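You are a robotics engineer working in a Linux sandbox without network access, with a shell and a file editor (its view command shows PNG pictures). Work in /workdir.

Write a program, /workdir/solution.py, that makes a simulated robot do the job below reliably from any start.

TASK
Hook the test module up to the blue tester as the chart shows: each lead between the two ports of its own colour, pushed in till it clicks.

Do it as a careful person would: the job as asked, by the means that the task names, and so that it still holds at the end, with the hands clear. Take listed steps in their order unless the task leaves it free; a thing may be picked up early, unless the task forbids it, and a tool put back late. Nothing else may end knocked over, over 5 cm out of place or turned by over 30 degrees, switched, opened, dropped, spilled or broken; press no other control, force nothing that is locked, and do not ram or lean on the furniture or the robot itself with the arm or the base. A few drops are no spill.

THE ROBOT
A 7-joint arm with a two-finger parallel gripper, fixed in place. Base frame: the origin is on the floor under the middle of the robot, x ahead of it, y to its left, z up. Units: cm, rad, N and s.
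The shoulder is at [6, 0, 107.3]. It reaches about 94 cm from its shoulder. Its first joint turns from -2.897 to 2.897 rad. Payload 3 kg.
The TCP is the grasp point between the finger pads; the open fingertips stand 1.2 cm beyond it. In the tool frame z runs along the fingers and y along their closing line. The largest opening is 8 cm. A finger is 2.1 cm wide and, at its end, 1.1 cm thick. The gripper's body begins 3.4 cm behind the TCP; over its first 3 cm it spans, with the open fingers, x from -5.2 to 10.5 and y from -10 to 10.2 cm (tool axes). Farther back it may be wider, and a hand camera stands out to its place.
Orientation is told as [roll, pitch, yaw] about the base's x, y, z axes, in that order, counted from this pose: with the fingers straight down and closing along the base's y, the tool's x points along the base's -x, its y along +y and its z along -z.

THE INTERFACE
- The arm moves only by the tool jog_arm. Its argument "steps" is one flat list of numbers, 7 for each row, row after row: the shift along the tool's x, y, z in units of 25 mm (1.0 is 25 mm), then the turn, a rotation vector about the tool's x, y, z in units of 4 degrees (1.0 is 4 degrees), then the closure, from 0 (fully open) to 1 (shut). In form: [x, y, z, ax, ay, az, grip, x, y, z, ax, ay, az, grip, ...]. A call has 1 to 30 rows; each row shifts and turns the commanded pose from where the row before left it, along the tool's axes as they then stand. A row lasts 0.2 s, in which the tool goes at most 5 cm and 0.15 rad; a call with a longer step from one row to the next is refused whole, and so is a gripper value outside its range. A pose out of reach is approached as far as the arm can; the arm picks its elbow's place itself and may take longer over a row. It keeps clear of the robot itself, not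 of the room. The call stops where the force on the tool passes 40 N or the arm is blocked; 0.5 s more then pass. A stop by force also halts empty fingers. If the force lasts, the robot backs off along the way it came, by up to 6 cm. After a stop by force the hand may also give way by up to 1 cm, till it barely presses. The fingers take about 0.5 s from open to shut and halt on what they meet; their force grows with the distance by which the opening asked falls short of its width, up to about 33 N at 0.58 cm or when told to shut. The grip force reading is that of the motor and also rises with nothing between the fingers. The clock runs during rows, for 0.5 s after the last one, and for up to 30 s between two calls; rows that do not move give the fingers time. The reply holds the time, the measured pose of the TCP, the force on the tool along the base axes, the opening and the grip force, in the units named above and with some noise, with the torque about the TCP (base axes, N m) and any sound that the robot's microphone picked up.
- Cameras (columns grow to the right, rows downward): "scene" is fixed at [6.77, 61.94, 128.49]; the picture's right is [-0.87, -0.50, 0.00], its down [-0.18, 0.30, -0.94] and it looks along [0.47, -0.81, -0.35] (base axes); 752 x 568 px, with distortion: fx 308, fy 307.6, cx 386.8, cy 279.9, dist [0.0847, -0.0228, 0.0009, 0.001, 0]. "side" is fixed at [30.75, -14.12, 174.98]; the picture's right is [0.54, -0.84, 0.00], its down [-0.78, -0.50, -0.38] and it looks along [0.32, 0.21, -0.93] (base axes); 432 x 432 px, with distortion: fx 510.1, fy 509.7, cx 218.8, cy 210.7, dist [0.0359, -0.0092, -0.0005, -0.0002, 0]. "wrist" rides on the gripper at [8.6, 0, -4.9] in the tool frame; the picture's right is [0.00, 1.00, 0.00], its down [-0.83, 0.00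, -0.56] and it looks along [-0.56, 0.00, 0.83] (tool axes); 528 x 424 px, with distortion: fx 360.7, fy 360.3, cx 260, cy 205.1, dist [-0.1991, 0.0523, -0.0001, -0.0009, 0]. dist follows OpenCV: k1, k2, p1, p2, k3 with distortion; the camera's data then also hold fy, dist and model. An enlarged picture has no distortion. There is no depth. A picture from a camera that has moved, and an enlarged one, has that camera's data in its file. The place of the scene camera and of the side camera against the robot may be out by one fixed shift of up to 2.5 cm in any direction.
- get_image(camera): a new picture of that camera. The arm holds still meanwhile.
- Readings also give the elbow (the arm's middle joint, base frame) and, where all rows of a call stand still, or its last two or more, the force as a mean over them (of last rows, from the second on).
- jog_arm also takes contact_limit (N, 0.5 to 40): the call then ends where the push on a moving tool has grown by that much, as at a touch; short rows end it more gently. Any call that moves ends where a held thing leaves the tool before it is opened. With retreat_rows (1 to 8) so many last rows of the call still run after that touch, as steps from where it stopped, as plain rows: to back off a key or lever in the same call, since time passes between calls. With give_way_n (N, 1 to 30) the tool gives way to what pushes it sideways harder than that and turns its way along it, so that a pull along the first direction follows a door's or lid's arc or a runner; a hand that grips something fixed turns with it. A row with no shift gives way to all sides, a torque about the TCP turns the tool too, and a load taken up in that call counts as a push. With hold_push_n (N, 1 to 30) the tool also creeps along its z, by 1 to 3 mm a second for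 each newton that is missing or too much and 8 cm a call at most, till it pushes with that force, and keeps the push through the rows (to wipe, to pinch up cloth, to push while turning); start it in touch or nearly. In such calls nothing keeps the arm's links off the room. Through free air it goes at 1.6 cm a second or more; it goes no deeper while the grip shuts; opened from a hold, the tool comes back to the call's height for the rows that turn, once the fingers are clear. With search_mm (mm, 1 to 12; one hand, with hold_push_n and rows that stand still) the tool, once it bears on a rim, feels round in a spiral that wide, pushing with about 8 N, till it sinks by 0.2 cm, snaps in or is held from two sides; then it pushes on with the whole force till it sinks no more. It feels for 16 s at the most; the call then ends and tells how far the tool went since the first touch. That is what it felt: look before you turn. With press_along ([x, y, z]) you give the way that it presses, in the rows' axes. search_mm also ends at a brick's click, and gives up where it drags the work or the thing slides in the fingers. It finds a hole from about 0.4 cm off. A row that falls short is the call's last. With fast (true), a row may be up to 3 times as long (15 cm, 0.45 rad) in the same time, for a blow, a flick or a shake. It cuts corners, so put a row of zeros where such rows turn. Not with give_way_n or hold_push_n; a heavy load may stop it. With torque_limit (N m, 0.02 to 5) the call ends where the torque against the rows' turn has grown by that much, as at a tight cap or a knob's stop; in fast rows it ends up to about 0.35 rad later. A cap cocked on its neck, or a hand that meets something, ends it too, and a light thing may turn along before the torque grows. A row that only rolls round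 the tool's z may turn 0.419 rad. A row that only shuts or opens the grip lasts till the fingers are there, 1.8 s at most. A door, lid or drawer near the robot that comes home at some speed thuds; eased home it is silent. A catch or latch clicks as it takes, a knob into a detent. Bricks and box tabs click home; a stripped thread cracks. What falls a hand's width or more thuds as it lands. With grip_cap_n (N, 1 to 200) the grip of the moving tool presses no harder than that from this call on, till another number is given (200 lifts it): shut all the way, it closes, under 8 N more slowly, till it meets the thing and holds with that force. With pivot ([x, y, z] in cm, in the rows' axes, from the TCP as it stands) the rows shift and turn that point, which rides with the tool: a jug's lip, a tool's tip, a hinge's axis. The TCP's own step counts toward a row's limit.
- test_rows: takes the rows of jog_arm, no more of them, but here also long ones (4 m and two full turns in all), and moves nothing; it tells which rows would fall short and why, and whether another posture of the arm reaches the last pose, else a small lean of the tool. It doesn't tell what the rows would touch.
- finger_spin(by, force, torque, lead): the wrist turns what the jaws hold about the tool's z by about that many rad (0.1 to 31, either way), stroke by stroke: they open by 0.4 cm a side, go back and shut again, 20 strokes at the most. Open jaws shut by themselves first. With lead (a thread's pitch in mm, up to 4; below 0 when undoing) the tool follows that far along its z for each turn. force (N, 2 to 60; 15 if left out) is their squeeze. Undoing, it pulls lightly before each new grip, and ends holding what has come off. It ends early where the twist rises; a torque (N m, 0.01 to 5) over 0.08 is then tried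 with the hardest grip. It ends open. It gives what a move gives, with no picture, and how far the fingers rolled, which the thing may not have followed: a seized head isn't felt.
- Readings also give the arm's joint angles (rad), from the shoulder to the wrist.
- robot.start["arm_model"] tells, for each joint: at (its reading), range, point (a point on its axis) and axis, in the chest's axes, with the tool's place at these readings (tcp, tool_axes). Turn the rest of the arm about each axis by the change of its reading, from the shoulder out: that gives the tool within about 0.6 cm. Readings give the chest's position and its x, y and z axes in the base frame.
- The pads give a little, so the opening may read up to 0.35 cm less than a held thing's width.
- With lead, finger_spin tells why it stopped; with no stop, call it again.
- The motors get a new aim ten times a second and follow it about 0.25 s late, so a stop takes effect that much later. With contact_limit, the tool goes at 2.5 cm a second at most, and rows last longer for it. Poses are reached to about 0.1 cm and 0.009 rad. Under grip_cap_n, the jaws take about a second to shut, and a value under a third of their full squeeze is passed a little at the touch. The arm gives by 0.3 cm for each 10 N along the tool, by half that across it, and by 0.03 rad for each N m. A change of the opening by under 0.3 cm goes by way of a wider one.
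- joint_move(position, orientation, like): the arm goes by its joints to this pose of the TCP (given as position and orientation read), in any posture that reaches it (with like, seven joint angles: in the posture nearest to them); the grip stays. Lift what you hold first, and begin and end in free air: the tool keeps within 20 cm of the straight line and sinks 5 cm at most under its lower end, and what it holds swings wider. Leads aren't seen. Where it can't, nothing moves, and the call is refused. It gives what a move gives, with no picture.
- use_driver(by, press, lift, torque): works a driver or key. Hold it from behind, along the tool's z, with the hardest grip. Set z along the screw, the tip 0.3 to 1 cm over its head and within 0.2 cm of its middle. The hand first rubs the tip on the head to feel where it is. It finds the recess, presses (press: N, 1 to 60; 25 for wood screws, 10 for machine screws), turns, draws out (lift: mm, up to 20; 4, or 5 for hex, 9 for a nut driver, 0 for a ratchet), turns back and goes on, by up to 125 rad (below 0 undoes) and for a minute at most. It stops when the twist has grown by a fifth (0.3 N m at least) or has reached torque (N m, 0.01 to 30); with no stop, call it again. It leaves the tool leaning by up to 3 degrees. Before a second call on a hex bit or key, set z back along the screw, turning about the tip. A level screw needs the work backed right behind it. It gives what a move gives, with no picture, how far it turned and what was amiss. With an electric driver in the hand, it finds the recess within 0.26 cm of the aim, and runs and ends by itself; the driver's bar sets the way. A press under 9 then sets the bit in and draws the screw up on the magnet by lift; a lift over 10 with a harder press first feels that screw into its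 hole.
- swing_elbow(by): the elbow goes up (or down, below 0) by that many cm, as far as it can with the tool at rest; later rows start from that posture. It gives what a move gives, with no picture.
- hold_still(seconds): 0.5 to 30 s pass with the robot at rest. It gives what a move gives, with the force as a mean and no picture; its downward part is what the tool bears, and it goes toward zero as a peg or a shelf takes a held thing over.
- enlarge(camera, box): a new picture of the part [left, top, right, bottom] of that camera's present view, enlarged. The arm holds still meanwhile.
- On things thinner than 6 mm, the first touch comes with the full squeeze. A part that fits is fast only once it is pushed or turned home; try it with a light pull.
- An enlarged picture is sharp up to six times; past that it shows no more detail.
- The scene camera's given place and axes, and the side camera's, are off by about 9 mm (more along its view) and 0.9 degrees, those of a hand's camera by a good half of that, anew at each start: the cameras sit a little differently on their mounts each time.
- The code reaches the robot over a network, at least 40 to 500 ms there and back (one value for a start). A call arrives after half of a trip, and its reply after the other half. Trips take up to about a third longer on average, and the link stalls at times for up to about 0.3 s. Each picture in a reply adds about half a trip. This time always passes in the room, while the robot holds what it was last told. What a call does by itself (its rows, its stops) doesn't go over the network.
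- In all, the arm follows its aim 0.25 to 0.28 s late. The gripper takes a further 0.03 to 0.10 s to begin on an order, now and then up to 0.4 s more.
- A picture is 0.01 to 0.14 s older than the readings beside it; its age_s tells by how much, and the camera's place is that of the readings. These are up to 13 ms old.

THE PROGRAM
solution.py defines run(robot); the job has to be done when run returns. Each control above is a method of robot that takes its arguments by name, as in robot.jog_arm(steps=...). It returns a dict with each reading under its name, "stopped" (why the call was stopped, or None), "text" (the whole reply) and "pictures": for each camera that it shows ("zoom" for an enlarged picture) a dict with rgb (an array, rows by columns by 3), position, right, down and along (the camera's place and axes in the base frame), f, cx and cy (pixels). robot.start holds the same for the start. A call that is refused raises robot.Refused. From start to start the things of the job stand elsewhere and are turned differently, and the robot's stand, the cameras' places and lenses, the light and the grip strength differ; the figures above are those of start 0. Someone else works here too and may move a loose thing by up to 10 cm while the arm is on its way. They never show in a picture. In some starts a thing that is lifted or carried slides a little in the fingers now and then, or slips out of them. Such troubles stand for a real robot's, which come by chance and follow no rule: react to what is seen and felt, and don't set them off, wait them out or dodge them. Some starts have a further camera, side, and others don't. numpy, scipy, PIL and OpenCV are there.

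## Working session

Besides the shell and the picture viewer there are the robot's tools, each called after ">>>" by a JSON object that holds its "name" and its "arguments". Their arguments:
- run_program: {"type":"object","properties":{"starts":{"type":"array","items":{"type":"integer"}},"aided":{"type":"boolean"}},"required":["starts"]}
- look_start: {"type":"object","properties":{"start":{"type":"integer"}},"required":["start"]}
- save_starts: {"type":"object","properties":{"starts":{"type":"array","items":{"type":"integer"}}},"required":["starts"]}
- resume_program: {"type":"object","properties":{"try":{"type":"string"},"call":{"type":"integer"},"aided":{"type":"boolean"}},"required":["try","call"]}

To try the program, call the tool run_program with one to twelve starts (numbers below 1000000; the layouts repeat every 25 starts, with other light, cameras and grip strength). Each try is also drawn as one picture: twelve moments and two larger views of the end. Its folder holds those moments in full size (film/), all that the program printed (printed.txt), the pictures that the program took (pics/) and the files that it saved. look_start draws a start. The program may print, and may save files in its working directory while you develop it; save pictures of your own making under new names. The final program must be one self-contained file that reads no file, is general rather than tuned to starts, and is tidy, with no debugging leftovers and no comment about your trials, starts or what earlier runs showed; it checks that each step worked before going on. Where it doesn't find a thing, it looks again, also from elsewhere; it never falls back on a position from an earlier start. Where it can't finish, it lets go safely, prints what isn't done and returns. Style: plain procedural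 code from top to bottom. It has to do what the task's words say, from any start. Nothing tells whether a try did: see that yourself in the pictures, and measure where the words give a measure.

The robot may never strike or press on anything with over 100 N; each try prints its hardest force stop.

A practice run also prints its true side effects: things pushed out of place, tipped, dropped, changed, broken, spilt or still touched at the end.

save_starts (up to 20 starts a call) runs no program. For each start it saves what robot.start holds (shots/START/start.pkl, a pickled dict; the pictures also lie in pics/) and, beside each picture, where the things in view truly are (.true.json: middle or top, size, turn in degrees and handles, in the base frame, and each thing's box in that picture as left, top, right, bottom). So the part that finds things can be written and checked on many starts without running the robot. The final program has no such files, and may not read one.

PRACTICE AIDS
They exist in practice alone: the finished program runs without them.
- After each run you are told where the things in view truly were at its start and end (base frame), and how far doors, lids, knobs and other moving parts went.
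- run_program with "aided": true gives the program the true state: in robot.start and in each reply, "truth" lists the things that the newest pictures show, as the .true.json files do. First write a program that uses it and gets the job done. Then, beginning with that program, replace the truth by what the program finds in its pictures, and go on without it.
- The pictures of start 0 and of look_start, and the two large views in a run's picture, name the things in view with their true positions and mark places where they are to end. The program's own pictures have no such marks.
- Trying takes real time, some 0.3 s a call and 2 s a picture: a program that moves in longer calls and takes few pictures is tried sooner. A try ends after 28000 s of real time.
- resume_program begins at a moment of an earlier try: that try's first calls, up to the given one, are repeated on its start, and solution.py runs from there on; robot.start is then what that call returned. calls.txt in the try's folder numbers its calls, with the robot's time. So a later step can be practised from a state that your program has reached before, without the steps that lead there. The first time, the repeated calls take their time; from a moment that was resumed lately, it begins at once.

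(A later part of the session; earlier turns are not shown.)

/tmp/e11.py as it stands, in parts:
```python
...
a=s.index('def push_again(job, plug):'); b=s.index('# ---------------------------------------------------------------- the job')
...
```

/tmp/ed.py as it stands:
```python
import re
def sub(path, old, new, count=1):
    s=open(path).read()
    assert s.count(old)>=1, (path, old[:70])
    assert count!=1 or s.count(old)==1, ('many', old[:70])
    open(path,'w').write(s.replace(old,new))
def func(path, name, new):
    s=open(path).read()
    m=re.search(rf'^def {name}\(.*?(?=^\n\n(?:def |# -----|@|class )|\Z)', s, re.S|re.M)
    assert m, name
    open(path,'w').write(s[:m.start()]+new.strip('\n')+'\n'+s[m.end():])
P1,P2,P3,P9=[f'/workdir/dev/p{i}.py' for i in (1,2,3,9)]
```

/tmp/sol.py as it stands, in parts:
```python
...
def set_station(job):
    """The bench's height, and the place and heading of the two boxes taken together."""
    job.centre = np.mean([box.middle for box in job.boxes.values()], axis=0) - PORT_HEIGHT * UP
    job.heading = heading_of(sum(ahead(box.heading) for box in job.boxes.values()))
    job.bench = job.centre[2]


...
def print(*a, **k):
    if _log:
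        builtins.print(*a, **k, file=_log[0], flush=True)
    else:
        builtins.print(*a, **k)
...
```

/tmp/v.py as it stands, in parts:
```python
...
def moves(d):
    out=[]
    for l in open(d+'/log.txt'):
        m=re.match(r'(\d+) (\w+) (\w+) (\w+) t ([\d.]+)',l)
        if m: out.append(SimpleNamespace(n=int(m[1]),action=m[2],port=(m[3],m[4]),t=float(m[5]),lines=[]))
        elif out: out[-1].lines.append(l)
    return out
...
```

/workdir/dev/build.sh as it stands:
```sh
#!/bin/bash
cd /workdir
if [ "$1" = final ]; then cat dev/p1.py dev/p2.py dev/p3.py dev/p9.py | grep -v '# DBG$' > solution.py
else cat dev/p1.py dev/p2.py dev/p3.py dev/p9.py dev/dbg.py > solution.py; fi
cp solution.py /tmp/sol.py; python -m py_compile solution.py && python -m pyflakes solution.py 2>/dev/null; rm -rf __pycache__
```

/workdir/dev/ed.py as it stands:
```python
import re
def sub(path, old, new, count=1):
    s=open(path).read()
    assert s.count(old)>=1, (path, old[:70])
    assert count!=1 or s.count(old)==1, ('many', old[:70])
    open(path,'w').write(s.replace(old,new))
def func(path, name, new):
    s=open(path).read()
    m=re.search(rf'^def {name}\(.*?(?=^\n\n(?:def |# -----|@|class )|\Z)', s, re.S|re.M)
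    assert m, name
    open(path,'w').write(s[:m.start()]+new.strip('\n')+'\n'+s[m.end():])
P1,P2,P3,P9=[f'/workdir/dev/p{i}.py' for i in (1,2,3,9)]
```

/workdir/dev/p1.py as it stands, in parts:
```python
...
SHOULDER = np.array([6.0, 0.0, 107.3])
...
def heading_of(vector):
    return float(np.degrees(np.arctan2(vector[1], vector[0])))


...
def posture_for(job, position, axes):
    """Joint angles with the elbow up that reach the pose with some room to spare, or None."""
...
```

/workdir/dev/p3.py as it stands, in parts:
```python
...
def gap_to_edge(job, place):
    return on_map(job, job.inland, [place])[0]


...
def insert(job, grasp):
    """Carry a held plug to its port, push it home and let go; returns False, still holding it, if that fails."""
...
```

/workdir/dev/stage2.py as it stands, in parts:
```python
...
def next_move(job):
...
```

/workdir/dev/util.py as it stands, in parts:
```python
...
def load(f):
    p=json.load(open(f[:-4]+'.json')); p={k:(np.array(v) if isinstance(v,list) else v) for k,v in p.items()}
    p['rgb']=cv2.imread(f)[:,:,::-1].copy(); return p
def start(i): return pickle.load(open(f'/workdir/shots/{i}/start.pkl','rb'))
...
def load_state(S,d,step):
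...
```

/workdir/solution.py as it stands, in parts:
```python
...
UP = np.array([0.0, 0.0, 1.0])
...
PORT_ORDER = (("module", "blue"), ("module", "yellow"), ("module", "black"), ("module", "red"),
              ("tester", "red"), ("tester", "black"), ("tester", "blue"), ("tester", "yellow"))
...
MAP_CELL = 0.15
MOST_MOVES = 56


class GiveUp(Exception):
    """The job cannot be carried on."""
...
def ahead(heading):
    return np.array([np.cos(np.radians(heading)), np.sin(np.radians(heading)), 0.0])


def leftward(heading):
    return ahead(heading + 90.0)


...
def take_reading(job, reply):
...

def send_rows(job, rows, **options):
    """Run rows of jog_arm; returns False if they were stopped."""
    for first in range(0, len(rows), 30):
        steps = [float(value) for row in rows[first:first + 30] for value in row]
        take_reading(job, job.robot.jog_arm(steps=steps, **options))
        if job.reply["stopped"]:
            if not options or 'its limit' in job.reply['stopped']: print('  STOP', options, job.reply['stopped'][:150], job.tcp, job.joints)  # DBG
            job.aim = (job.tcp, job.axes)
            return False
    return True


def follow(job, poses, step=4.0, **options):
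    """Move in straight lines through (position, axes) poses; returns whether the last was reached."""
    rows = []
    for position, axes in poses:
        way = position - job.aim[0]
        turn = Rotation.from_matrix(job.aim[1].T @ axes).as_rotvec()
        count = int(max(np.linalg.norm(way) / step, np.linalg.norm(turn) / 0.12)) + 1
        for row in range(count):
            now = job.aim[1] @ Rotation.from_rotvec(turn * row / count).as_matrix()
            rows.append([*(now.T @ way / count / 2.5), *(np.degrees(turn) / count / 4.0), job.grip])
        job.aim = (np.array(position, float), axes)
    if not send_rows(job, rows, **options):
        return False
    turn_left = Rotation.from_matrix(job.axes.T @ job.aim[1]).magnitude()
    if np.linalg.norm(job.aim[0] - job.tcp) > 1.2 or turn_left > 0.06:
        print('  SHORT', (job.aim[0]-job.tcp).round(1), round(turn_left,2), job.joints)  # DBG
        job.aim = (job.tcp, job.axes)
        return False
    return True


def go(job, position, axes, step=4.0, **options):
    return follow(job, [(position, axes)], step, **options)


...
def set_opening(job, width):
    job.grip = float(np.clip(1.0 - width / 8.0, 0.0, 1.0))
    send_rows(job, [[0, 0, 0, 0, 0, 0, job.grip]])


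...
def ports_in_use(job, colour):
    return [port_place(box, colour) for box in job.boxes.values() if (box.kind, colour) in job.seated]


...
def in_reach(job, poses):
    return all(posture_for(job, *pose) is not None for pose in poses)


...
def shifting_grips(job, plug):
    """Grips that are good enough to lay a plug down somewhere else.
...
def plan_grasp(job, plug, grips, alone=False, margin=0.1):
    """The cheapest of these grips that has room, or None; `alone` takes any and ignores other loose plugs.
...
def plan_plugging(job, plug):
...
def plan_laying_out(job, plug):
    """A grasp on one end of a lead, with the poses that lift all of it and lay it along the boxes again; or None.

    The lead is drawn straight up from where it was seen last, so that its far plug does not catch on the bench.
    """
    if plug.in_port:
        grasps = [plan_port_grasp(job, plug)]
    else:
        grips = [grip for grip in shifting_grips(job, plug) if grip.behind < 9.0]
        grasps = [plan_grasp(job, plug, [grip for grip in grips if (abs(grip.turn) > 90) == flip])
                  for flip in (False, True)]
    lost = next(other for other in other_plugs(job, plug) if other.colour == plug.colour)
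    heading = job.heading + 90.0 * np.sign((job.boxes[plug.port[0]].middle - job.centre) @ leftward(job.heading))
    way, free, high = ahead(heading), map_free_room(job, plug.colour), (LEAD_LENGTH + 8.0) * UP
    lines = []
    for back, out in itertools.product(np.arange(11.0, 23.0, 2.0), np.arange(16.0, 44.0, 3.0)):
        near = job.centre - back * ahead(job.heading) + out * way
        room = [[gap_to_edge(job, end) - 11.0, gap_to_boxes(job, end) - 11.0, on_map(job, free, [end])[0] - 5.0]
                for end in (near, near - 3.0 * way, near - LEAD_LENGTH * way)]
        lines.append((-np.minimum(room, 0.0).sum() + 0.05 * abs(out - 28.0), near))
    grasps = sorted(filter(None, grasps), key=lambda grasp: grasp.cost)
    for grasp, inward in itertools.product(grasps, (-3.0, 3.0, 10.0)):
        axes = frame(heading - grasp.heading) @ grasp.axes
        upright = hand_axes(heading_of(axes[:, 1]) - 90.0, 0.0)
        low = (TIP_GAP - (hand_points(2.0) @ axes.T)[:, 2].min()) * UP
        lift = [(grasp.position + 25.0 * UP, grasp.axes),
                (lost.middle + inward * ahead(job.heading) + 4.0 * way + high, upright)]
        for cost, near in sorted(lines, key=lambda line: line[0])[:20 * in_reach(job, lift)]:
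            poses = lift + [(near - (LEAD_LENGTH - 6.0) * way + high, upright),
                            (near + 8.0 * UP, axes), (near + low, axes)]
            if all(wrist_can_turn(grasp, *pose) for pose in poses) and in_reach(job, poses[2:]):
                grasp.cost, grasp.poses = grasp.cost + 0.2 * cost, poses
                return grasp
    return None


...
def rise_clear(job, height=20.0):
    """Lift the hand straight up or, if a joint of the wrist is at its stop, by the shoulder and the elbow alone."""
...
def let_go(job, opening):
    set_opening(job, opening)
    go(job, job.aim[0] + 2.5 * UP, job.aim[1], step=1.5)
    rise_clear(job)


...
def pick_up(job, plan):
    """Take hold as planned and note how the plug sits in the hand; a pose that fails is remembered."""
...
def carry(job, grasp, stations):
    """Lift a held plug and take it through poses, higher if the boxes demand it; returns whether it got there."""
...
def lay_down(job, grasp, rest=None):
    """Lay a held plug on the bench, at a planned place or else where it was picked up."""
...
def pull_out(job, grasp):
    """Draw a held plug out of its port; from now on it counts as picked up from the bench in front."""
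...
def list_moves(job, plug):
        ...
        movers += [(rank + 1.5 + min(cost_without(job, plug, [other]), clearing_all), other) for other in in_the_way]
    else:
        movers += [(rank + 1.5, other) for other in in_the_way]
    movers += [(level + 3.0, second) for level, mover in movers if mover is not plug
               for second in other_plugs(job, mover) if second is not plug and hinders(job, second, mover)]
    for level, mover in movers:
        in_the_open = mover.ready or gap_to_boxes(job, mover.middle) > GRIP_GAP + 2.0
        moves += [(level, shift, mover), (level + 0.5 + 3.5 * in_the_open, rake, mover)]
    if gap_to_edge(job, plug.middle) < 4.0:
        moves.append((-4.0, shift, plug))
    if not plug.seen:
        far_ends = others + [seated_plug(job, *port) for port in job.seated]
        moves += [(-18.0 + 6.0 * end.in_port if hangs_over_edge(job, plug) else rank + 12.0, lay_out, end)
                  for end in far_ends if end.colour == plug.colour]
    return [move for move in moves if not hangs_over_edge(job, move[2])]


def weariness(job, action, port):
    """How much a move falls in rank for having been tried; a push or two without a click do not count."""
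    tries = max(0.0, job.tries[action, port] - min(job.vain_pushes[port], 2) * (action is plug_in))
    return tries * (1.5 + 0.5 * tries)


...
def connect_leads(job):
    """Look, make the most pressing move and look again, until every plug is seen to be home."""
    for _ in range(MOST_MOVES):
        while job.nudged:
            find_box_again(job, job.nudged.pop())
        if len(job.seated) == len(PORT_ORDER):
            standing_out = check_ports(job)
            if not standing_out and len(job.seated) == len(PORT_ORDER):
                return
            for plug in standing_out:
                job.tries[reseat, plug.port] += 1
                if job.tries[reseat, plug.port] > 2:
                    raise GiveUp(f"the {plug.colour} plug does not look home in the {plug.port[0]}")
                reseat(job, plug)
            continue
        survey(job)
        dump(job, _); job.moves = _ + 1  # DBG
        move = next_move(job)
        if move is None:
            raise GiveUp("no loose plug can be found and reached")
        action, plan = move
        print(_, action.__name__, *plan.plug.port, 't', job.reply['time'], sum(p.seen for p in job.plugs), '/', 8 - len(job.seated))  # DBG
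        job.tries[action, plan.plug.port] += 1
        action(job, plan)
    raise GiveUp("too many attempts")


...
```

```bash
cd /workdir; cat > /tmp/t10.py <<'E'
import sys,io,contextlib; sys.path.insert(0,'dev'); sys.path.insert(0,'/tmp')
from util import *; import sol as S; from sol import *
for d,step in (('032_start3',12),('032_start18',5),('032_start18',6),('031_start906',22)):
    job=load_state(S,'runs/'+d,step)
    with contextlib.redirect_stdout(io.StringIO()): a,g=next_move(job)
    lost=[p for p in job.plugs if not p.seen][0]
    print(d,step,a.__name__,'bench',job.bench.round(1),'heading',round(job.heading),'grasp',g.position.round(),'lost',lost.middle.round(),round(gap_to_edge(job,lost.middle),1))
    for p,ax in [(g.position,g.axes)]+g.poses:
        q=posture_for(job,p,ax); print('   ',p.round(),'r',np.linalg.norm((p-SHOULDER)[:2]).round(),'hd',round(heading_of(ax[:,1])-90),'edge',round(gap_to_edge(job,p),1),None if q is None else q.round(2))
print(np.array(job.robot.start['arm_model']['range']).round(2).tolist())
E
python /tmp/t10.py; awk '$2>=429 && $2<=500' runs/032_start18/calls.txt | tr '\n' ';'; echo; awk '$2>=551 && $2<=640' runs/032_start18/calls.txt | tr '\n' ';'; echo;  awk '$2>=773 && $2<=840' runs/032_start3/calls.txt | tr '\n' ';'; echo; cat dev/stage2.py; grep -l lay_out runs/*/log.txt
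```

```text
032_start3 12 lay_out bench 74.0 heading -49 grasp [ 71. -15.  80.] lost [55.  1. 75.] 2.2
    [ 71. -15.  80.] r 67.0 hd -52 edge 24.7 [-0.14  0.69 -0.1   1.9  -0.53  0.32  1.18]
    [ 71. -15. 105.] r 67.0 hd -52 edge 24.7 [-0.15  0.25 -0.04  1.88 -0.32  0.77  0.92]
    [ 56.   6. 137.] r 50.0 hd 41 edge 0.0 [ 0.11 -0.05  0.    1.34 -0.    1.85 -0.6 ]
    [ 40. -29. 136.] r 45.0 hd 41 edge 13.3 [-0.7  -0.23  0.    1.57 -0.    1.8  -1.41]
    [77.  2. 82.] r 71.0 hd 41 edge 16.9 [-0.04  0.74  0.07  1.74  0.44  0.43 -1.09]
    [77.  2. 76.] r 71.0 hd 41 edge 16.9 [-0.05  0.87  0.09  1.68  0.47  0.36 -1.14]
032_start18 5 lay_out bench 74.0 heading 96 grasp [-24.  63.  80.] lost [-23.  43.  75.] 2.1
    [-24.  63.  80.] r 70.0 hd -259 edge 22.3 [ 2.05  0.75 -0.05  1.83 -0.24  0.22  0.49]
    [-24.  63. 105.] r 70.0 hd -259 edge 22.3 [ 2.04  0.32 -0.02  1.81 -0.14  0.68  0.36]
    [-27.  40. 137.] r 52.0 hd -174 edge 0.0 [ 2.26  0.    0.    1.28 -0.    1.86 -0.99]
    [ 18.  57. 136.] r 59.0 hd -174 edge 16.5 [ 1.36  0.3   0.    0.9  -0.    1.94 -1.89]
    [-29.  52.  82.] r 63.0 hd -174 edge 11.1 [ 2.06  0.58  0.08  1.98  0.59  0.5  -1.63]
    [-29.  52.  76.] r 63.0 hd -174 edge 11.1 [ 2.05  0.72  0.11  1.93  0.64  0.42 -1.71]
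032_start18 6 lay_out bench 74.0 heading 96 grasp [-24.  63.  80.] lost [-22.  43.  75.] 2.0
    [-24.  63.  80.] r 70.0 hd -259 edge 22.4 [ 2.05  0.75 -0.05  1.83 -0.24  0.22  0.49]
    [-24.  63. 105.] r 70.0 hd -259 edge 22.4 [ 2.04  0.32 -0.02  1.81 -0.14  0.68  0.36]
    [-25.  40. 137.] r 51.0 hd -174 edge 0.0 [ 2.24 -0.04  0.    1.33 -0.    1.85 -1.01]
    [ 18.  57. 136.] r 59.0 hd -174 edge 16.6 [ 1.36  0.3   0.    0.9  -0.    1.94 -1.89]
    [-29.  52.  82.] r 63.0 hd -174 edge 11.1 [ 2.06  0.58  0.08  1.98  0.59  0.5  -1.63]
    [-29.  52.  76.] r 63.0 hd -174 edge 11.1 [ 2.05  0.72  0.11  1.93  0.64  0.42 -1.71]
031_start906 22 lay_out bench 74.0 heading 48 grasp [24. 72. 75.] lost [45. 28. 75.] 1.2
    [24. 72. 75.] r 74.0 hd 69 edge 16.9 [ 1.34  0.96 -0.01  1.55 -0.08  0.34  0.2 ]
    [ 24.  72. 100.] r 74.0 hd 69 edge 16.9 [ 1.34  0.52 -0.01  1.59 -0.05  0.73  0.16]
    [ 40.  29. 137.] r 45.0 hd -222 edge 0.0 [ 0.7  -0.22  0.    1.54 -0.    1.83 -1.72]
    [ 46.  44. 136.] r 60.0 hd -222 edge 12.8 [ 0.83  0.35  0.    0.82 -0.    1.97 -1.59]
    [10. 76. 82.] r 76.0 hd -222 edge 9.9 [ 1.45  0.9   0.04  1.41  0.33  0.69 -1.18]
    [10. 76. 76.] r 76.0 hd -222 edge 9.9 [ 1.45  1.03  0.05  1.35  0.35  0.62 -1.21]
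[[-2.86, 2.86], [-1.73, 1.73], [-2.86, 2.86], [0.1, 3.04], [-2.86, 2.86], [-0.58, 3.12], [-3.65, 2.08]]
255 429.4 s hold_still;256 429.5 s get_image;257 432.7 s joint_move;258 434.3 s jog_arm;259 440.5 s jog_arm;260 441.4 s jog_arm;261 442.3 s jog_arm;262 443.2 s jog_arm;263 444.2 s jog_arm;264 447.1 s jog_arm;265 470.0 s jog_arm;266 491.0 s jog_arm;267 494.3 s jog_arm;268 496.3 s jog_arm;269 497.2 s jog_arm;270 498.1 s jog_arm;
306 551.9 s hold_still;307 552.0 s get_image;308 555.4 s joint_move;309 556.4 s jog_arm;310 562.7 s jog_arm;311 563.5 s jog_arm;312 564.4 s jog_arm;313 565.5 s jog_arm;314 568.3 s jog_arm;315 591.3 s jog_arm;316 592.2 s jog_arm;317 611.8 s jog_arm;318 612.6 s jog_arm;319 633.1 s jog_arm;320 635.2 s jog_arm;321 636.1 s jog_arm;322 638.0 s jog_arm;323 638.8 s jog_arm;324 639.7 s jog_arm;
371 773.0 s hold_still;372 773.4 s get_image;373 777.4 s joint_move;374 778.7 s jog_arm;375 785.2 s jog_arm;376 786.3 s jog_arm;377 787.6 s jog_arm;378 790.5 s jog_arm;379 813.0 s jog_arm;380 834.8 s jog_arm;381 838.5 s jog_arm;


_next_move = next_move
def next_move(job):
    if len(job.seated) >= 1 and getattr(job, 'staged', 0) < 2:
        job.staged = getattr(job, 'staged', 0) + 1
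        port = sorted(job.seated)[0]
        g = take_hold_in_port(job, plan_port_grasp(job, seated_plug(job, *port)))
        if g:
            for k in range(14):
                go(job, job.aim[0] - 0.12 * ahead(g.heading), job.aim[1]); print('  pull', round((job.tcp-g.position)@ahead(g.heading),2), round(np.dot(job.reply['wrist_force'],ahead(g.heading))), [l for l in job.reply['text'].splitlines() if l.startswith('heard')])
                if (g.position-job.tcp)@ahead(g.heading) > 0.5 and job.staged == 1 or 'pop' in job.reply['text']: break
            leave_port(job, port)
        for plug in check_ports(job):
            reseat(job, plug)
        survey(job)
        if job.seated: return next_move(job)
    if len(job.seated) >= 1 and getattr(job, 'staged', 0) == 2:
        check_ports(job)
        raise GiveUp('staged test over')
    return _next_move(job)
runs/024_start14/log.txt
runs/024_start3/log.txt
runs/024_start7/log.txt
runs/025_start18/log.txt
runs/025_start7/log.txt
runs/031_start906/log.txt
runs/032_start18/log.txt
runs/032_start3/log.txt
```

View /workdir/runs/032_start18/film.png

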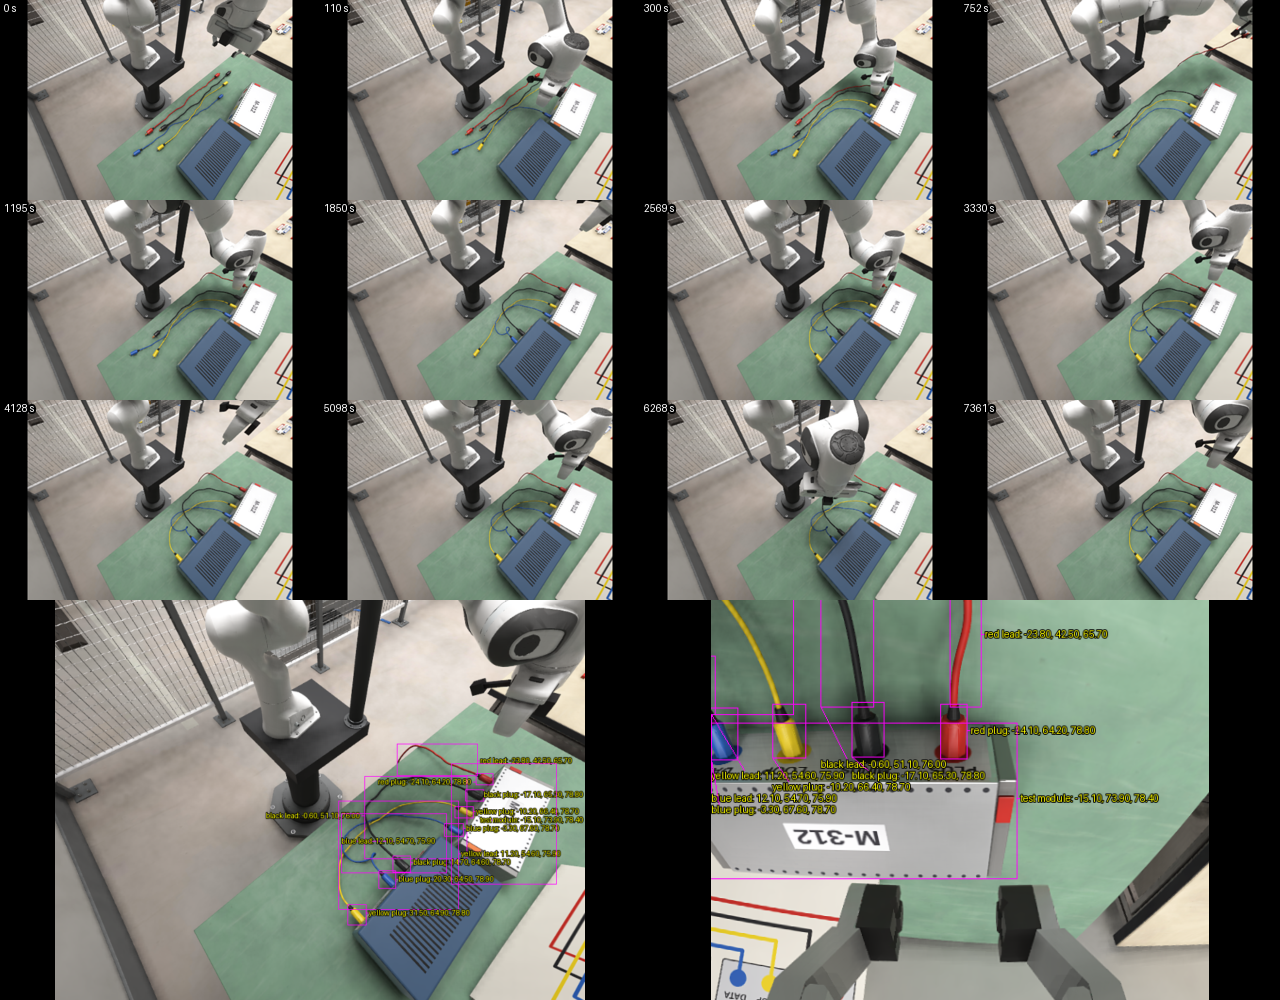

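```bash
cd /workdir; cat dev/stage.py; grep -h -A7 "lay_out" runs/025_start*/log.txt | cut -c1-160 | head -50; python - <<'E'
import sys,io,contextlib; sys.path.insert(0,'dev'); sys.path.insert(0,'/tmp')
from util import *; import sol as S; from sol import *
for d,step in (('032_start18',4),('032_start3',10),('032_start3',11),('031_start906',19)):
    job=load_state(S,'runs/'+d,step)
    print(d,step,[(p.port[0][0]+p.colour,round(gap_to_edge(job,p.middle),1),round(min(gap_to_edge(job,x) for x,_ in p.lead[:22]),1)) for p in job.plugs])
E
```

```text
_next_move = next_move
def next_move(job):
    """staged: once two module plugs are in, hang one of their far ends over the edge"""
    if len(job.seated) >= 2 and not getattr(job, 'staged', 0):
        for plug in job.plugs:
            if plug.seen and ports_in_use(job, plug.colour):
                g = plan_grasp(job, plug, [x for x in shifting_grips(job, plug) if x.part == 'body' and abs(x.turn) < 90])
                if g and lifting_cost(job, plug) < 2:
                    return hang, g
    if getattr(job, 'staged', 0) and all(p.seen for p in job.plugs):
        port = sorted(job.seated)[0]
        g = take_hold_in_port(job, plan_port_grasp(job, seated_plug(job, *port)))
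        if g:
            for k in range(12):
                go(job, job.aim[0] - 0.12 * ahead(g.heading), job.aim[1]); print('  pull', round((job.tcp-g.position)@ahead(g.heading),2), round(np.dot(job.reply['wrist_force'],ahead(g.heading))), [l for l in job.reply['text'].splitlines() if l.startswith('heard')])
                if (g.position-job.tcp)@ahead(g.heading) > 0.5: break
            leave_port(job, port)
        for plug in check_ports(job):
            push_again(job, plug)
        check_ports(job)
        raise GiveUp('staged test over')
    return _next_move(job)
def hang(job, g):
    g = pick_up(job, g)
    if not g: return
    a = ports_in_use(job, g.plug.colour)[0]
    side = leftward(job.heading) * np.sign((g.plug.middle - a) @ leftward(job.heading))
    p = a + 24 * side; p[2] = job.bench + 4
    while gap_to_edge(job, p) > 0: p = p - ahead(job.heading)
    p = p - 5 * ahead(job.heading)
    print('  hang', carry(job, g, [(p + 4 * UP, g.axes), (p, g.axes)]), p)
    set_opening(job, 5.0); take_reading(job, job.robot.hold_still(seconds=3)); job.staged = 1
    rise_clear(job)
3 lay_out module yellow t 265.3 5 / 6
  port grip 1.58 F[-0.7, -1.0, 0.6]
  pulled out 1.58 F[1.1, 0.1, -0.3]
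  again [None, array([ 0.06, -0.02,  0.  ]), array([ 0.33,  0.02, -0.  ])]
  again [array([0.06, 0.  , 0.  ]), array([ 0.07, -0.01,  0.  ]), array([ 0.3, -0. , -0. ])]
  port grip 1.53 F[0.0, 1.7, -0.5]
  pull -0.03 4 []
  pull -0.05 7 []
--
4 lay_out module blue t 271.8 5 / 6
  port grip 1.57 F[-1.0, -0.1, 0.1]
  pulled out 1.57 F[-0.2, 0.0, 0.7]
  again [None, array([-0.01,  0.01,  0.  ]), None]
  again [array([-0.  , -0.01,  0.  ]), array([-0.11, -0.02,  0.  ]), array([-0.02, -0.01,  0.  ])]
  port grip 1.54 F[-0.3, -1.5, -1.2]
  pull -0.06 2 []
  pull -0.06 4 []
032_start18 4 [('tred', np.float32(4.1), np.float32(0.0)), ('tblack', np.float32(8.3), np.float32(6.8)), ('tyellow', np.float32(15.2), np.float32(9.0)), ('mred', np.float32(5.6), np.float32(0.0)), ('tblue', np.float32(7.7), np.float32(8.4))]
032_start3 10 [('tred', np.float32(4.4), np.float32(1.1)), ('tblack', np.float32(7.6), np.float32(2.3)), ('tblue', np.float32(19.7), np.float32(6.1)), ('tyellow', np.float32(12.7), np.float32(3.7))]
032_start3 11 [('tred', np.float32(4.3), np.float32(1.1)), ('tyellow', np.float32(12.7), np.float32(3.8)), ('tblue', np.float32(9.8), np.float32(5.6)), ('tblack', np.float32(7.5), np.float32(2.3))]
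031_start906 19 [('tblack', np.float32(11.2), np.float32(9.9)), ('tred', np.float32(6.0), np.float32(6.4)), ('tyellow', np.float32(14.6), np.float32(12.2)), ('tblue', np.float32(21.3), np.float32(7.8)), ('mred', np.float32(1.6), np.float32(2.5)), ('mblack', np.float32(9.0), np.float32(9.2))]
```

```bash
cd /workdir; cat > /tmp/t11.py <<'E'
import sys,gzip,glob,pickle,re; sys.path.insert(0,'/tmp')
from sol import *
from multiprocessing import Pool
def one(d):
    out=[]
    for f in sorted(glob.glob(d+'/state*.gz'))[:26]:
        st=pickle.load(gzip.open(f)); job=SimpleNamespace(boxes=st['boxes'],inland=st['inland'].astype(np.float32)); set_station(job)
        for p in st['plugs']:
            g=gap_to_edge(job,p.middle); l=min(gap_to_edge(job,x) for x,_ in p.lead[:26])
            if g<7 and l<3 or not p.seen: out.append(f"{f[-9:-7]}{p.port[0][0]}{p.colour[:3]}:{g:.1f}/{l:.1f}{'' if p.seen else '!'}")
    return d[5:8]+'-'+d[14:],out
for d,o in Pool(2).map(one,sorted(glob.glob('runs/02[0-37-8]_start*')+glob.glob('runs/03[12]_start*'))):
    if o: print(d,' '.join(o[:9]))
E
python /tmp/t11.py
```

```text
020-401 17tred:6.1/1.3 18tred:6.1/1.3 19tred:6.0/1.2 20tred:5.9/1.5 21tred:5.9/1.4 22tred:5.9/1.2
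020-410 12mred:2.3/0.4 14mred:2.0/4.8! 15mred:2.1/4.8! 16mred:2.0/4.7! 17mred:2.2/4.9! 18mred:2.0/4.6! 19mred:2.0/4.6! 20mred:2.2/4.8! 21tblu:6.0/2.4
020-419 07tred:2.4/2.5
020-422 00myel:0.6/2.8
020-424 07tred:2.6/2.8
021-501 00tred:2.9/3.0
021-502 09mred:4.6/0.5 10mred:4.6/0.3
021-505 09tred:3.9/2.6 10tred:3.8/2.1
021-509 00mred:3.2/2.5 01mred:3.2/2.5 02mred:3.2/2.5 03mred:3.2/2.5 04mred:3.2/2.6
021-511 05mred:3.3/2.9
021-513 06myel:0.6/1.4 08myel:0.9/2.1 09myel:1.3/2.3 10myel:1.7/4.1! 11myel:1.9/4.4! 12myel:1.7/4.0! 13myel:1.9/4.1! 14myel:1.9/4.1! 15myel:1.9/4.0!
021-515 12tbla:4.8/2.9
021-516 15tyel:7.0/2.0 19tyel:7.0/2.0 21tyel:7.0/2.0 22tyel:6.7/2.6 23tred:6.1/0.9 23tyel:6.7/2.5 24tred:6.1/0.9 24tyel:6.8/2.6 25tyel:6.8/2.5
023-601 00tred:2.9/3.0
023-602 12mred:6.4/0.0 13mred:6.4/0.0
023-605 08mbla:8.1/6.4! 09mbla:8.1/7.4! 14tbla:16.1/8.3!
023-609 00mred:3.3/2.6 01mred:3.3/1.1 20tyel:1.6/3.8! 21tyel:1.9/4.2! 22tyel:1.6/3.9! 23tyel:1.6/3.9! 24tyel:1.8/4.1! 25tyel:1.7/4.0!
023-610 21mbla:22.7/10.1! 21myel:23.3/9.1! 22mbla:22.4/10.0! 22myel:23.0/9.1! 23mbla:22.8/10.1! 23myel:22.9/9.1! 24mbla:22.5/2.4! 24myel:23.3/8.7! 25mbla:22.8/2.4!
023-612 08tbla:5.6/2.1
023-613 17tbla:4.5/2.6
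023-615 12tbla:3.6/0.4
027-701 09tred:5.9/0.0 10tred:5.3/0.0
027-702 12tblu:6.6/0.9 13tblu:6.6/0.8 14tblu:6.6/0.9 15tblu:6.6/0.8 16tblu:5.5/0.0
027-705 01tred:4.5/2.8 02tred:4.5/2.9 03tred:4.5/2.9 04tred:4.5/2.8 05tred:4.5/2.9 06tred:4.6/2.8 07tred:4.5/2.9 08tred:4.5/2.7 09tred:4.5/2.6
027-709 00mred:3.3/2.6 01mred:3.2/1.2 11tyel:4.8/1.0 12tyel:4.9/1.0
027-710 13tred:6.5/2.9
027-712 08tbla:4.9/1.8
027-715 06tbla:4.0/1.2
028-807 09tyel:12.2/9.4!
028-814 00mbla:2.5/2.4 01mbla:2.5/2.6
028-822 00myel:0.2/2.3
028-823 01mred:6.5/0.8 02mred:6.5/0.8 03mred:6.5/0.8 04mred:6.5/0.8
031-901 09mred:6.1/2.3
031-902 10mred:5.3/0.0 11mred:5.5/0.0
031-905 01tred:4.4/2.6 02tred:4.4/2.5 03tred:4.4/2.5 04tred:4.4/2.5 05tred:4.4/2.6 06tred:4.4/2.5 07tred:4.5/2.5 08tred:4.4/2.5
031-906 19mred:1.6/2.5 20tred:1.2/2.4! 21tred:1.1/2.3! 22tred:1.2/2.4!
031-909 00mred:3.3/2.6 01mred:3.3/1.4 09tbla:6.9/1.2 10tbla:6.8/1.2 11tbla:6.9/1.2
031-910 20tblu:3.8/0.0
032-18 04tred:4.1/0.0 04mred:5.6/0.0 05tred:2.1/4.6! 06tred:2.0/4.5! 07tred:2.4/5.2! 08tred:2.5/5.3! 09tred:2.5/5.2! 10tred:2.3/5.0! 11tred:2.5/5.1!
032-3 10tred:4.4/1.1 11tred:4.3/1.1 12tbla:2.6/0.0 12tred:2.2/4.8! 13tbla:2.5/0.0
```

```bash
cd /workdir; python - <<'E'
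import sys; sys.path.insert(0,'/tmp')
from ed import *
func(P1,'send_rows','''def send_rows(job, rows, **options):
    """Run rows of jog_arm; returns False if they were stopped."""
    take_reading(job, job.robot.jog_arm(steps=[float(value) for row in rows for value in row], **options))
    if job.reply["stopped"]:
        if not options or 'its limit' in job.reply['stopped']: print('  STOP', options, job.reply['stopped'][:150], job.tcp, job.joints)  # DBG
        job.aim = (job.tcp, job.axes)
    return not job.reply["stopped"]
''')
func(P1,'follow','''def follow(job, poses, step=4.0, **options):
    """Move in straight lines through (position, axes) poses; returns whether the last was reached."""
    rows, aims = [], [job.aim]
    for position, axes in poses:
        start, first = aims[-1]
        way, turn = position - start, Rotation.from_matrix(first.T @ axes).as_rotvec()
        count = int(max(np.linalg.norm(way) / step, np.linalg.norm(turn) / 0.12)) + 1
        for share in np.arange(1, count + 1) / count:
            rows.append([*(aims[-1][1].T @ way / count / 2.5), *(np.degrees(turn) / count / 4.0), job.grip])
            aims.append((start + share * way, first @ Rotation.from_rotvec(share * turn).as_matrix()))
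    for done in range(0, len(rows), MOST_ROWS):
        job.aim = aims[min(done + MOST_ROWS, len(rows))]
        if not send_rows(job, rows[done:done + MOST_ROWS], **options):
            return False
        turn_left = Rotation.from_matrix(job.axes.T @ job.aim[1]).magnitude()
        if np.linalg.norm(job.aim[0] - job.tcp) > 1.2 or turn_left > 0.06:
            print('  SHORT', done, len(rows), (job.aim[0]-job.tcp).round(1), round(turn_left,2), job.joints, job.reply['text'][:200].replace('\\n', ' | '))  # DBG
            job.aim = (job.tcp, job.axes)
            return False
    return True
''')
sub(P1,'MOST_MOVES = 56\n','MOST_ROWS = 30\nMOST_MOVES = 56\n')
sub(P3,'''    The lead is drawn straight up from where it was seen last, so that its far plug does not catch on the bench.
''','''    The lead is drawn straight up beyond where it was seen last, so that its far plug does not catch on the bench.
''')
sub(P3,'itertools.product(grasps, (-3.0, 3.0, 10.0))','itertools.product(grasps, (-8.0, -4.0, 3.0, 10.0))')
sub(P3,'''        lift = [(grasp.position + 25.0 * UP, grasp.axes),
                (lost.middle + inward * ahead(job.heading) + 4.0 * way + high, upright)]
''','''        spot = lost.middle + inward * ahead(job.heading) + 4.0 * way
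        lift = [(grasp.position + 25.0 * UP, grasp.axes), (spot + 0.7 * high, upright), (spot + high, upright)]
''')
sub(P3,'in_reach(job, poses[2:])','in_reach(job, poses[3:])')
func(P3,'lay_out','''def hoist(job, poses):
    """Lift a hanging lead through these poses, anew from farther out if it catches; returns whether it came up."""
    for out in (0.0, 4.0, 8.0):
        shifted = [(position - out * ahead(job.heading), axes) for position, axes in poses]
        if follow(job, shifted, step=2.0, contact_limit=5.0):
            return True
        print('  hoist', out, (job.tcp - shifted[-1][0]).round(), job.reply['wrist_force'], job.joints, str(job.reply['stopped'])[:90])  # DBG
        go(job, job.tcp - 4.0 * UP, job.axes, step=1.0)
        take_reading(job, job.robot.swing_elbow(by=25.0))
    return False


def lay_out(job, plan):
    """Fetch a plug that is out of sight: lift its lead by the other end, unplugged if need be, and lay it down.

    If that fails, the held end goes back into its port, as the hanging end would draw it off the bench.
    """
    grasp = pick_up(job, plan)
    if grasp is None:
        return
    if grasp.plug.in_port:
        pull_out(job, grasp)
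    if (go(job, *plan.poses[0], step=2.0, contact_limit=7.0) and hoist(job, plan.poses[1:3])
            and follow(job, plan.poses[3:-1], step=2.0, contact_limit=7.0)):
        go(job, *plan.poses[-1], step=0.5, contact_limit=4.0)
        let_go(job, job.reply["opening"] + 1.6)
    elif not (grasp.plug.in_port and any(insert(job, grasp) for _ in range(3))):
        lay_down(job, grasp)
''')
sub(P3,'''    if gap_to_edge(job, plug.middle) < 4.0:
        moves.append((-4.0, shift, plug))
''','''    slipping_off = min(gap_to_edge(job, place) for place, _ in plug.lead[:26]) < 2.0
    if gap_to_edge(job, plug.middle) < 4.0 + 1.5 * slipping_off:
        moves.append((-4.0, shift, plug))
''')
func(P3,'weariness','''def weariness(job, action, port):
    """How much a move falls in rank for having been tried, until it is given up; a vain push or two do not count."""
    tries = max(0.0, job.tries[action, port] - min(job.vain_pushes[port], 2) * (action is plug_in))
    return tries * (1.5 + 0.5 * tries) if tries < (5 if action is lay_out else 10) else np.inf
''')
sub(P9,'no loose plug can be found and reached','no loose plug is left that can be found and handled')
E
grep -n "send_rows" dev/p[1239].py; cat > dev/stage3.py <<'E'


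MOST_MOVES = 6
_next_move = next_move
_assign = assign_boxes
def next_move(job):
    global PORT_ORDER
    if not job.seated and not getattr(job, 'staged', 0):
        c = [(g.cost, i, g) for i, p in enumerate(job.plugs) if p.port[0] == 'module' and p.colour in ('red', 'black') and p.ready for g in [plan_plugging(job, p)] if g]
        if c: return plug_in, min(c)[2]
    if job.seated and not getattr(job, 'staged', 0):
        for plug in job.plugs:
            if plug.seen and ports_in_use(job, plug.colour):
                g = plan_grasp(job, plug, [x for x in shifting_grips(job, plug) if x.part == 'body' and abs(x.turn) < 90])
                if g: return hang, g
    if getattr(job, 'staged', 0) and all(p.seen for p in job.plugs):
        raise GiveUp('staged test over')
    return _next_move(job)
def hang(job, g):
    g = pick_up(job, g)
    if not g: return
    a = ports_in_use(job, g.plug.colour)[0]
    side = leftward(job.heading) * np.sign((g.plug.middle - a) @ leftward(job.heading))
    p = a + 22 * side; p[2] = job.bench + 4
    while gap_to_edge(job, p) > 0: p = p - ahead(job.heading)
    p = p - 5 * ahead(job.heading)
    print('  hang', carry(job, g, [(p + 4 * UP, g.axes), (p, g.axes)]), p)
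    set_opening(job, 5.0); take_reading(job, job.robot.hold_still(seconds=3)); job.staged = 1
    rise_clear(job)
E
dev/build.sh; cat dev/stage3.py >> solution.py; python /tmp/t10.py | head -16
```

```text
dev/p1.py:117:def send_rows(job, rows, **options):
dev/p1.py:138:        if not send_rows(job, rows[done:done + MOST_ROWS], **options):
dev/p1.py:167:    send_rows(job, [[0, 0, 0, 0, 0, 0, job.grip]])
dev/p3.py:818:        send_rows(job, [[0, 0, 0, 0, 0, 0, job.grip]] * 4, hold_push_n=12.0, search_mm=4.0,
032_start3 12 lay_out bench 74.0 heading -49 grasp [ 71. -15.  80.] lost [55.  1. 75.] 2.2
    [ 71. -15.  80.] r 67.0 hd -52 edge 24.7 [-0.14  0.69 -0.1   1.9  -0.53  0.32  1.18]
    [ 71. -15. 105.] r 67.0 hd -52 edge 24.7 [-0.15  0.25 -0.04  1.88 -0.32  0.77  0.92]
    [ 53.  10. 118.] r 48.0 hd 41 edge 0.0 [ 0.2  -0.27  0.    2.07 -0.    1.34 -0.51]
    [ 53.  10. 137.] r 48.0 hd 41 edge 0.0 [ 0.2  -0.13  0.    1.44 -0.    1.83 -0.51]
    [ 40. -29. 136.] r 45.0 hd 41 edge 13.3 [-0.7  -0.23  0.    1.57 -0.    1.8  -1.41]
    [77.  2. 82.] r 71.0 hd 41 edge 16.9 [-0.04  0.74  0.07  1.74  0.44  0.43 -1.09]
    [77.  2. 76.] r 71.0 hd 41 edge 16.9 [-0.05  0.87  0.09  1.68  0.47  0.36 -1.14]
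032_start18 5 lay_out bench 74.0 heading 96 grasp [-24.  63.  80.] lost [-23.  43.  75.] 2.1
    [-24.  63.  80.] r 70.0 hd -259 edge 22.3 [ 2.05  0.75 -0.05  1.83 -0.24  0.22  0.49]
    [-24.  63. 105.] r 70.0 hd -259 edge 22.3 [ 2.04  0.32 -0.02  1.81 -0.14  0.68  0.36]
    [-26.  35. 118.] r 47.0 hd -174 edge 0.0 [ 2.32 -0.27  0.    2.08 -0.    1.34 -0.93]
    [-26.  35. 137.] r 47.0 hd -174 edge 0.0 [ 2.32 -0.14  0.    1.45 -0.    1.83 -0.93]
    [ 18.  57. 136.] r 59.0 hd -174 edge 16.5 [ 1.36  0.3   0.    0.9  -0.    1.94 -1.89]
    [-29.  52.  82.] r 63.0 hd -174 edge 11.1 [ 2.06  0.58  0.08  1.98  0.59  0.5  -1.63]
    [-29.  52.  76.] r 63.0 hd -174 edge 11.1 [ 2.05  0.72  0.11  1.93  0.64  0.42 -1.71]
```

>>> {"name": "run_program", "arguments": {"starts": [3,18,20]}}

```text
start 3: the program ran to its end; ended at 355 s after 143 calls; force stops 0; side effects: none; picture: runs/033_start3/film.png
truly, at the start (base frame, cm): red lead middle [43.3, -15.6, 74.4]; red plug middle [63.9, 5.9, 75.0], turned 131.0 degrees; red plug middle [22.7, -37.2, 75.0], turned 133.0 degrees; black lead middle [37.3, -25.4, 74.4]; black plug middle [58.9, -4.9, 75.0], turned 128.0 degrees; black plug middle [15.8, -46.1, 75.0], turned 129.0 degrees; yellow lead middle [37.5, -35.2, 74.4]; yellow plug middle [60.3, -17.0, 74.9], turned -147.0 degrees; yellow plug middle [15.9, -55.3, 74.8], turned -47.0 degrees; blue lead middle [47.9, -25.7, 74.4]; blue plug middle [67.4, -3.8, 74.8], turned -37.0 degrees; blue plug middle [30.8, -49.3, 74.8], turned -23.0 degrees; blue tester middle [43.7, -51.0, 80.5], turned -137.0 degrees
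truly, at the end (base frame, cm): red lead middle [51.4, -8.1, 74.6]; red plug middle [76.8, 4.2, 75.0], turned -85.0 degrees; red plug middle [37.5, -31.7, 75.0], turned 177.0 degrees; black lead middle [36.9, -25.2, 74.4]; black plug middle [58.8, -5.0, 75.0], turned 114.0 degrees; black plug middle [15.7, -46.1, 75.0], turned 137.0 degrees; yellow lead middle [37.9, -35.1, 74.4]; yellow plug middle [60.7, -16.7, 74.8], turned -141.0 degrees; yellow plug middle [16.2, -55.0, 74.8], turned -44.0 degrees; blue lead middle [48.3, -26.1, 74.4]; blue plug middle [67.5, -3.7, 74.8], turned -36.0 degrees; blue plug middle [30.6, -49.5, 74.8], turned -30.0 degrees; blue tester middle [43.7, -51.0, 80.5], turned -137.0 degrees
NOT done staged test over ['blue in the module', 'yellow in the module', 'black in the module', 'red in the module', 'red in the tester', 'black in the tester', 'blue in the tester', 'yellow in the tester']

start 18: the program ran to its end; ended at 689 s after 345 calls; force stops 0; side effects: none; picture: runs/033_start18/film.png
truly, at the start (base frame, cm): red lead middle [4.0, 45.9, 74.4]; red plug middle [-25.8, 46.2, 75.0], turned -96.0 degrees; red plug middle [33.8, 45.7, 75.0], turned -94.0 degrees; black lead middle [-3.0, 50.5, 74.4]; black plug middle [-32.8, 50.2, 75.0], turned -102.0 degrees; black plug middle [26.7, 49.2, 75.0], turned -111.0 degrees; yellow lead middle [5.2, 54.3, 74.4]; yellow plug middle [-24.0, 54.0, 74.8], turned 85.0 degrees; yellow plug middle [34.4, 55.7, 74.8], turned 89.0 degrees; blue lead middle [15.7, 54.0, 74.3]; blue plug middle [-13.3, 58.0, 74.8], turned 91.0 degrees; blue plug middle [44.7, 49.6, 74.8], turned 80.0 degrees; test module middle [-15.1, 73.8, 78.4], turned 11.0 degrees
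truly, at the end (base frame, cm): red lead middle [-19.8, 42.6, 65.9]; red plug middle [-23.9, 64.0, 78.8], turned -143.0 degrees; red plug middle [-18.5, 36.2, 39.6], turned -70.0 degrees; black lead middle [-3.0, 50.5, 74.4]; black plug middle [-32.8, 50.2, 75.0], turned -102.0 degrees; black plug middle [26.7, 49.2, 75.0], turned -111.0 degrees; yellow lead middle [5.2, 54.3, 74.4]; yellow plug middle [-24.0, 54.0, 74.8], turned 85.0 degrees; yellow plug middle [34.4, 55.7, 74.8], turned 89.0 degrees; blue lead middle [15.7, 54.0, 74.3]; blue plug middle [-13.3, 58.0, 74.8], turned 91.0 degrees; blue plug middle [44.7, 49.6, 74.8], turned 80.0 degrees; test module middle [-15.1, 73.8, 78.4], turned 11.0 degrees
NOT done too many attempts ['blue in the module', 'yellow in the module', 'black in the module', 'red in the tester', 'black in the tester', 'blue in the tester', 'yellow in the tester']

start 20: the program ran to its end; ended at 282 s after 140 calls; force stops 0; side effects: none; picture: runs/033_start20/film.png
truly, at the start (base frame, cm): red lead middle [26.2, 55.3, 74.4]; red plug middle [9.2, 79.7, 75.0], turned -152.0 degrees; red plug middle [43.2, 30.8, 75.0], turned -150.0 degrees; black lead middle [28.7, 44.9, 74.4]; black plug middle [9.2, 67.4, 75.0], turned -145.0 degrees; black plug middle [48.2, 22.4, 75.0], turned -144.0 degrees; yellow lead middle [46.0, 51.7, 74.3]; yellow plug middle [21.3, 67.9, 74.8], turned 59.0 degrees; yellow plug middle [70.7, 35.6, 74.8], turned 59.0 degrees; blue lead middle [37.6, 48.2, 74.3]; blue plug middle [15.3, 67.4, 74.9], turned -37.0 degrees; blue plug middle [59.8, 28.8, 74.8], turned 51.0 degrees
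truly, at the end (base frame, cm): red lead middle [26.2, 55.3, 74.4]; red plug middle [9.2, 79.7, 75.0], turned -154.0 degrees; red plug middle [43.2, 30.8, 75.0], turned -151.0 degrees; black lead middle [20.7, 56.5, 74.6]; black plug middle [1.5, 78.2, 75.1], turned -51.0 degrees; black plug middle [45.8, 47.0, 75.0], turned -50.0 degrees; yellow lead middle [46.0, 51.7, 74.3]; yellow plug middle [21.3, 67.9, 74.8], turned 59.0 degrees; yellow plug middle [70.7, 35.6, 74.8], turned 59.0 degrees; blue lead middle [37.6, 48.2, 74.3]; blue plug middle [15.3, 67.4, 74.9], turned -37.0 degrees; blue plug middle [59.8, 28.8, 74.8], turned 52.0 degrees; blue tester middle [62.3, 56.3, 80.5], turned -42.0 degrees
NOT done staged test over ['blue in the module', 'yellow in the module', 'black in the module', 'red in the module', 'red in the tester', 'black in the tester', 'blue in the tester', 'yellow in the tester']
```

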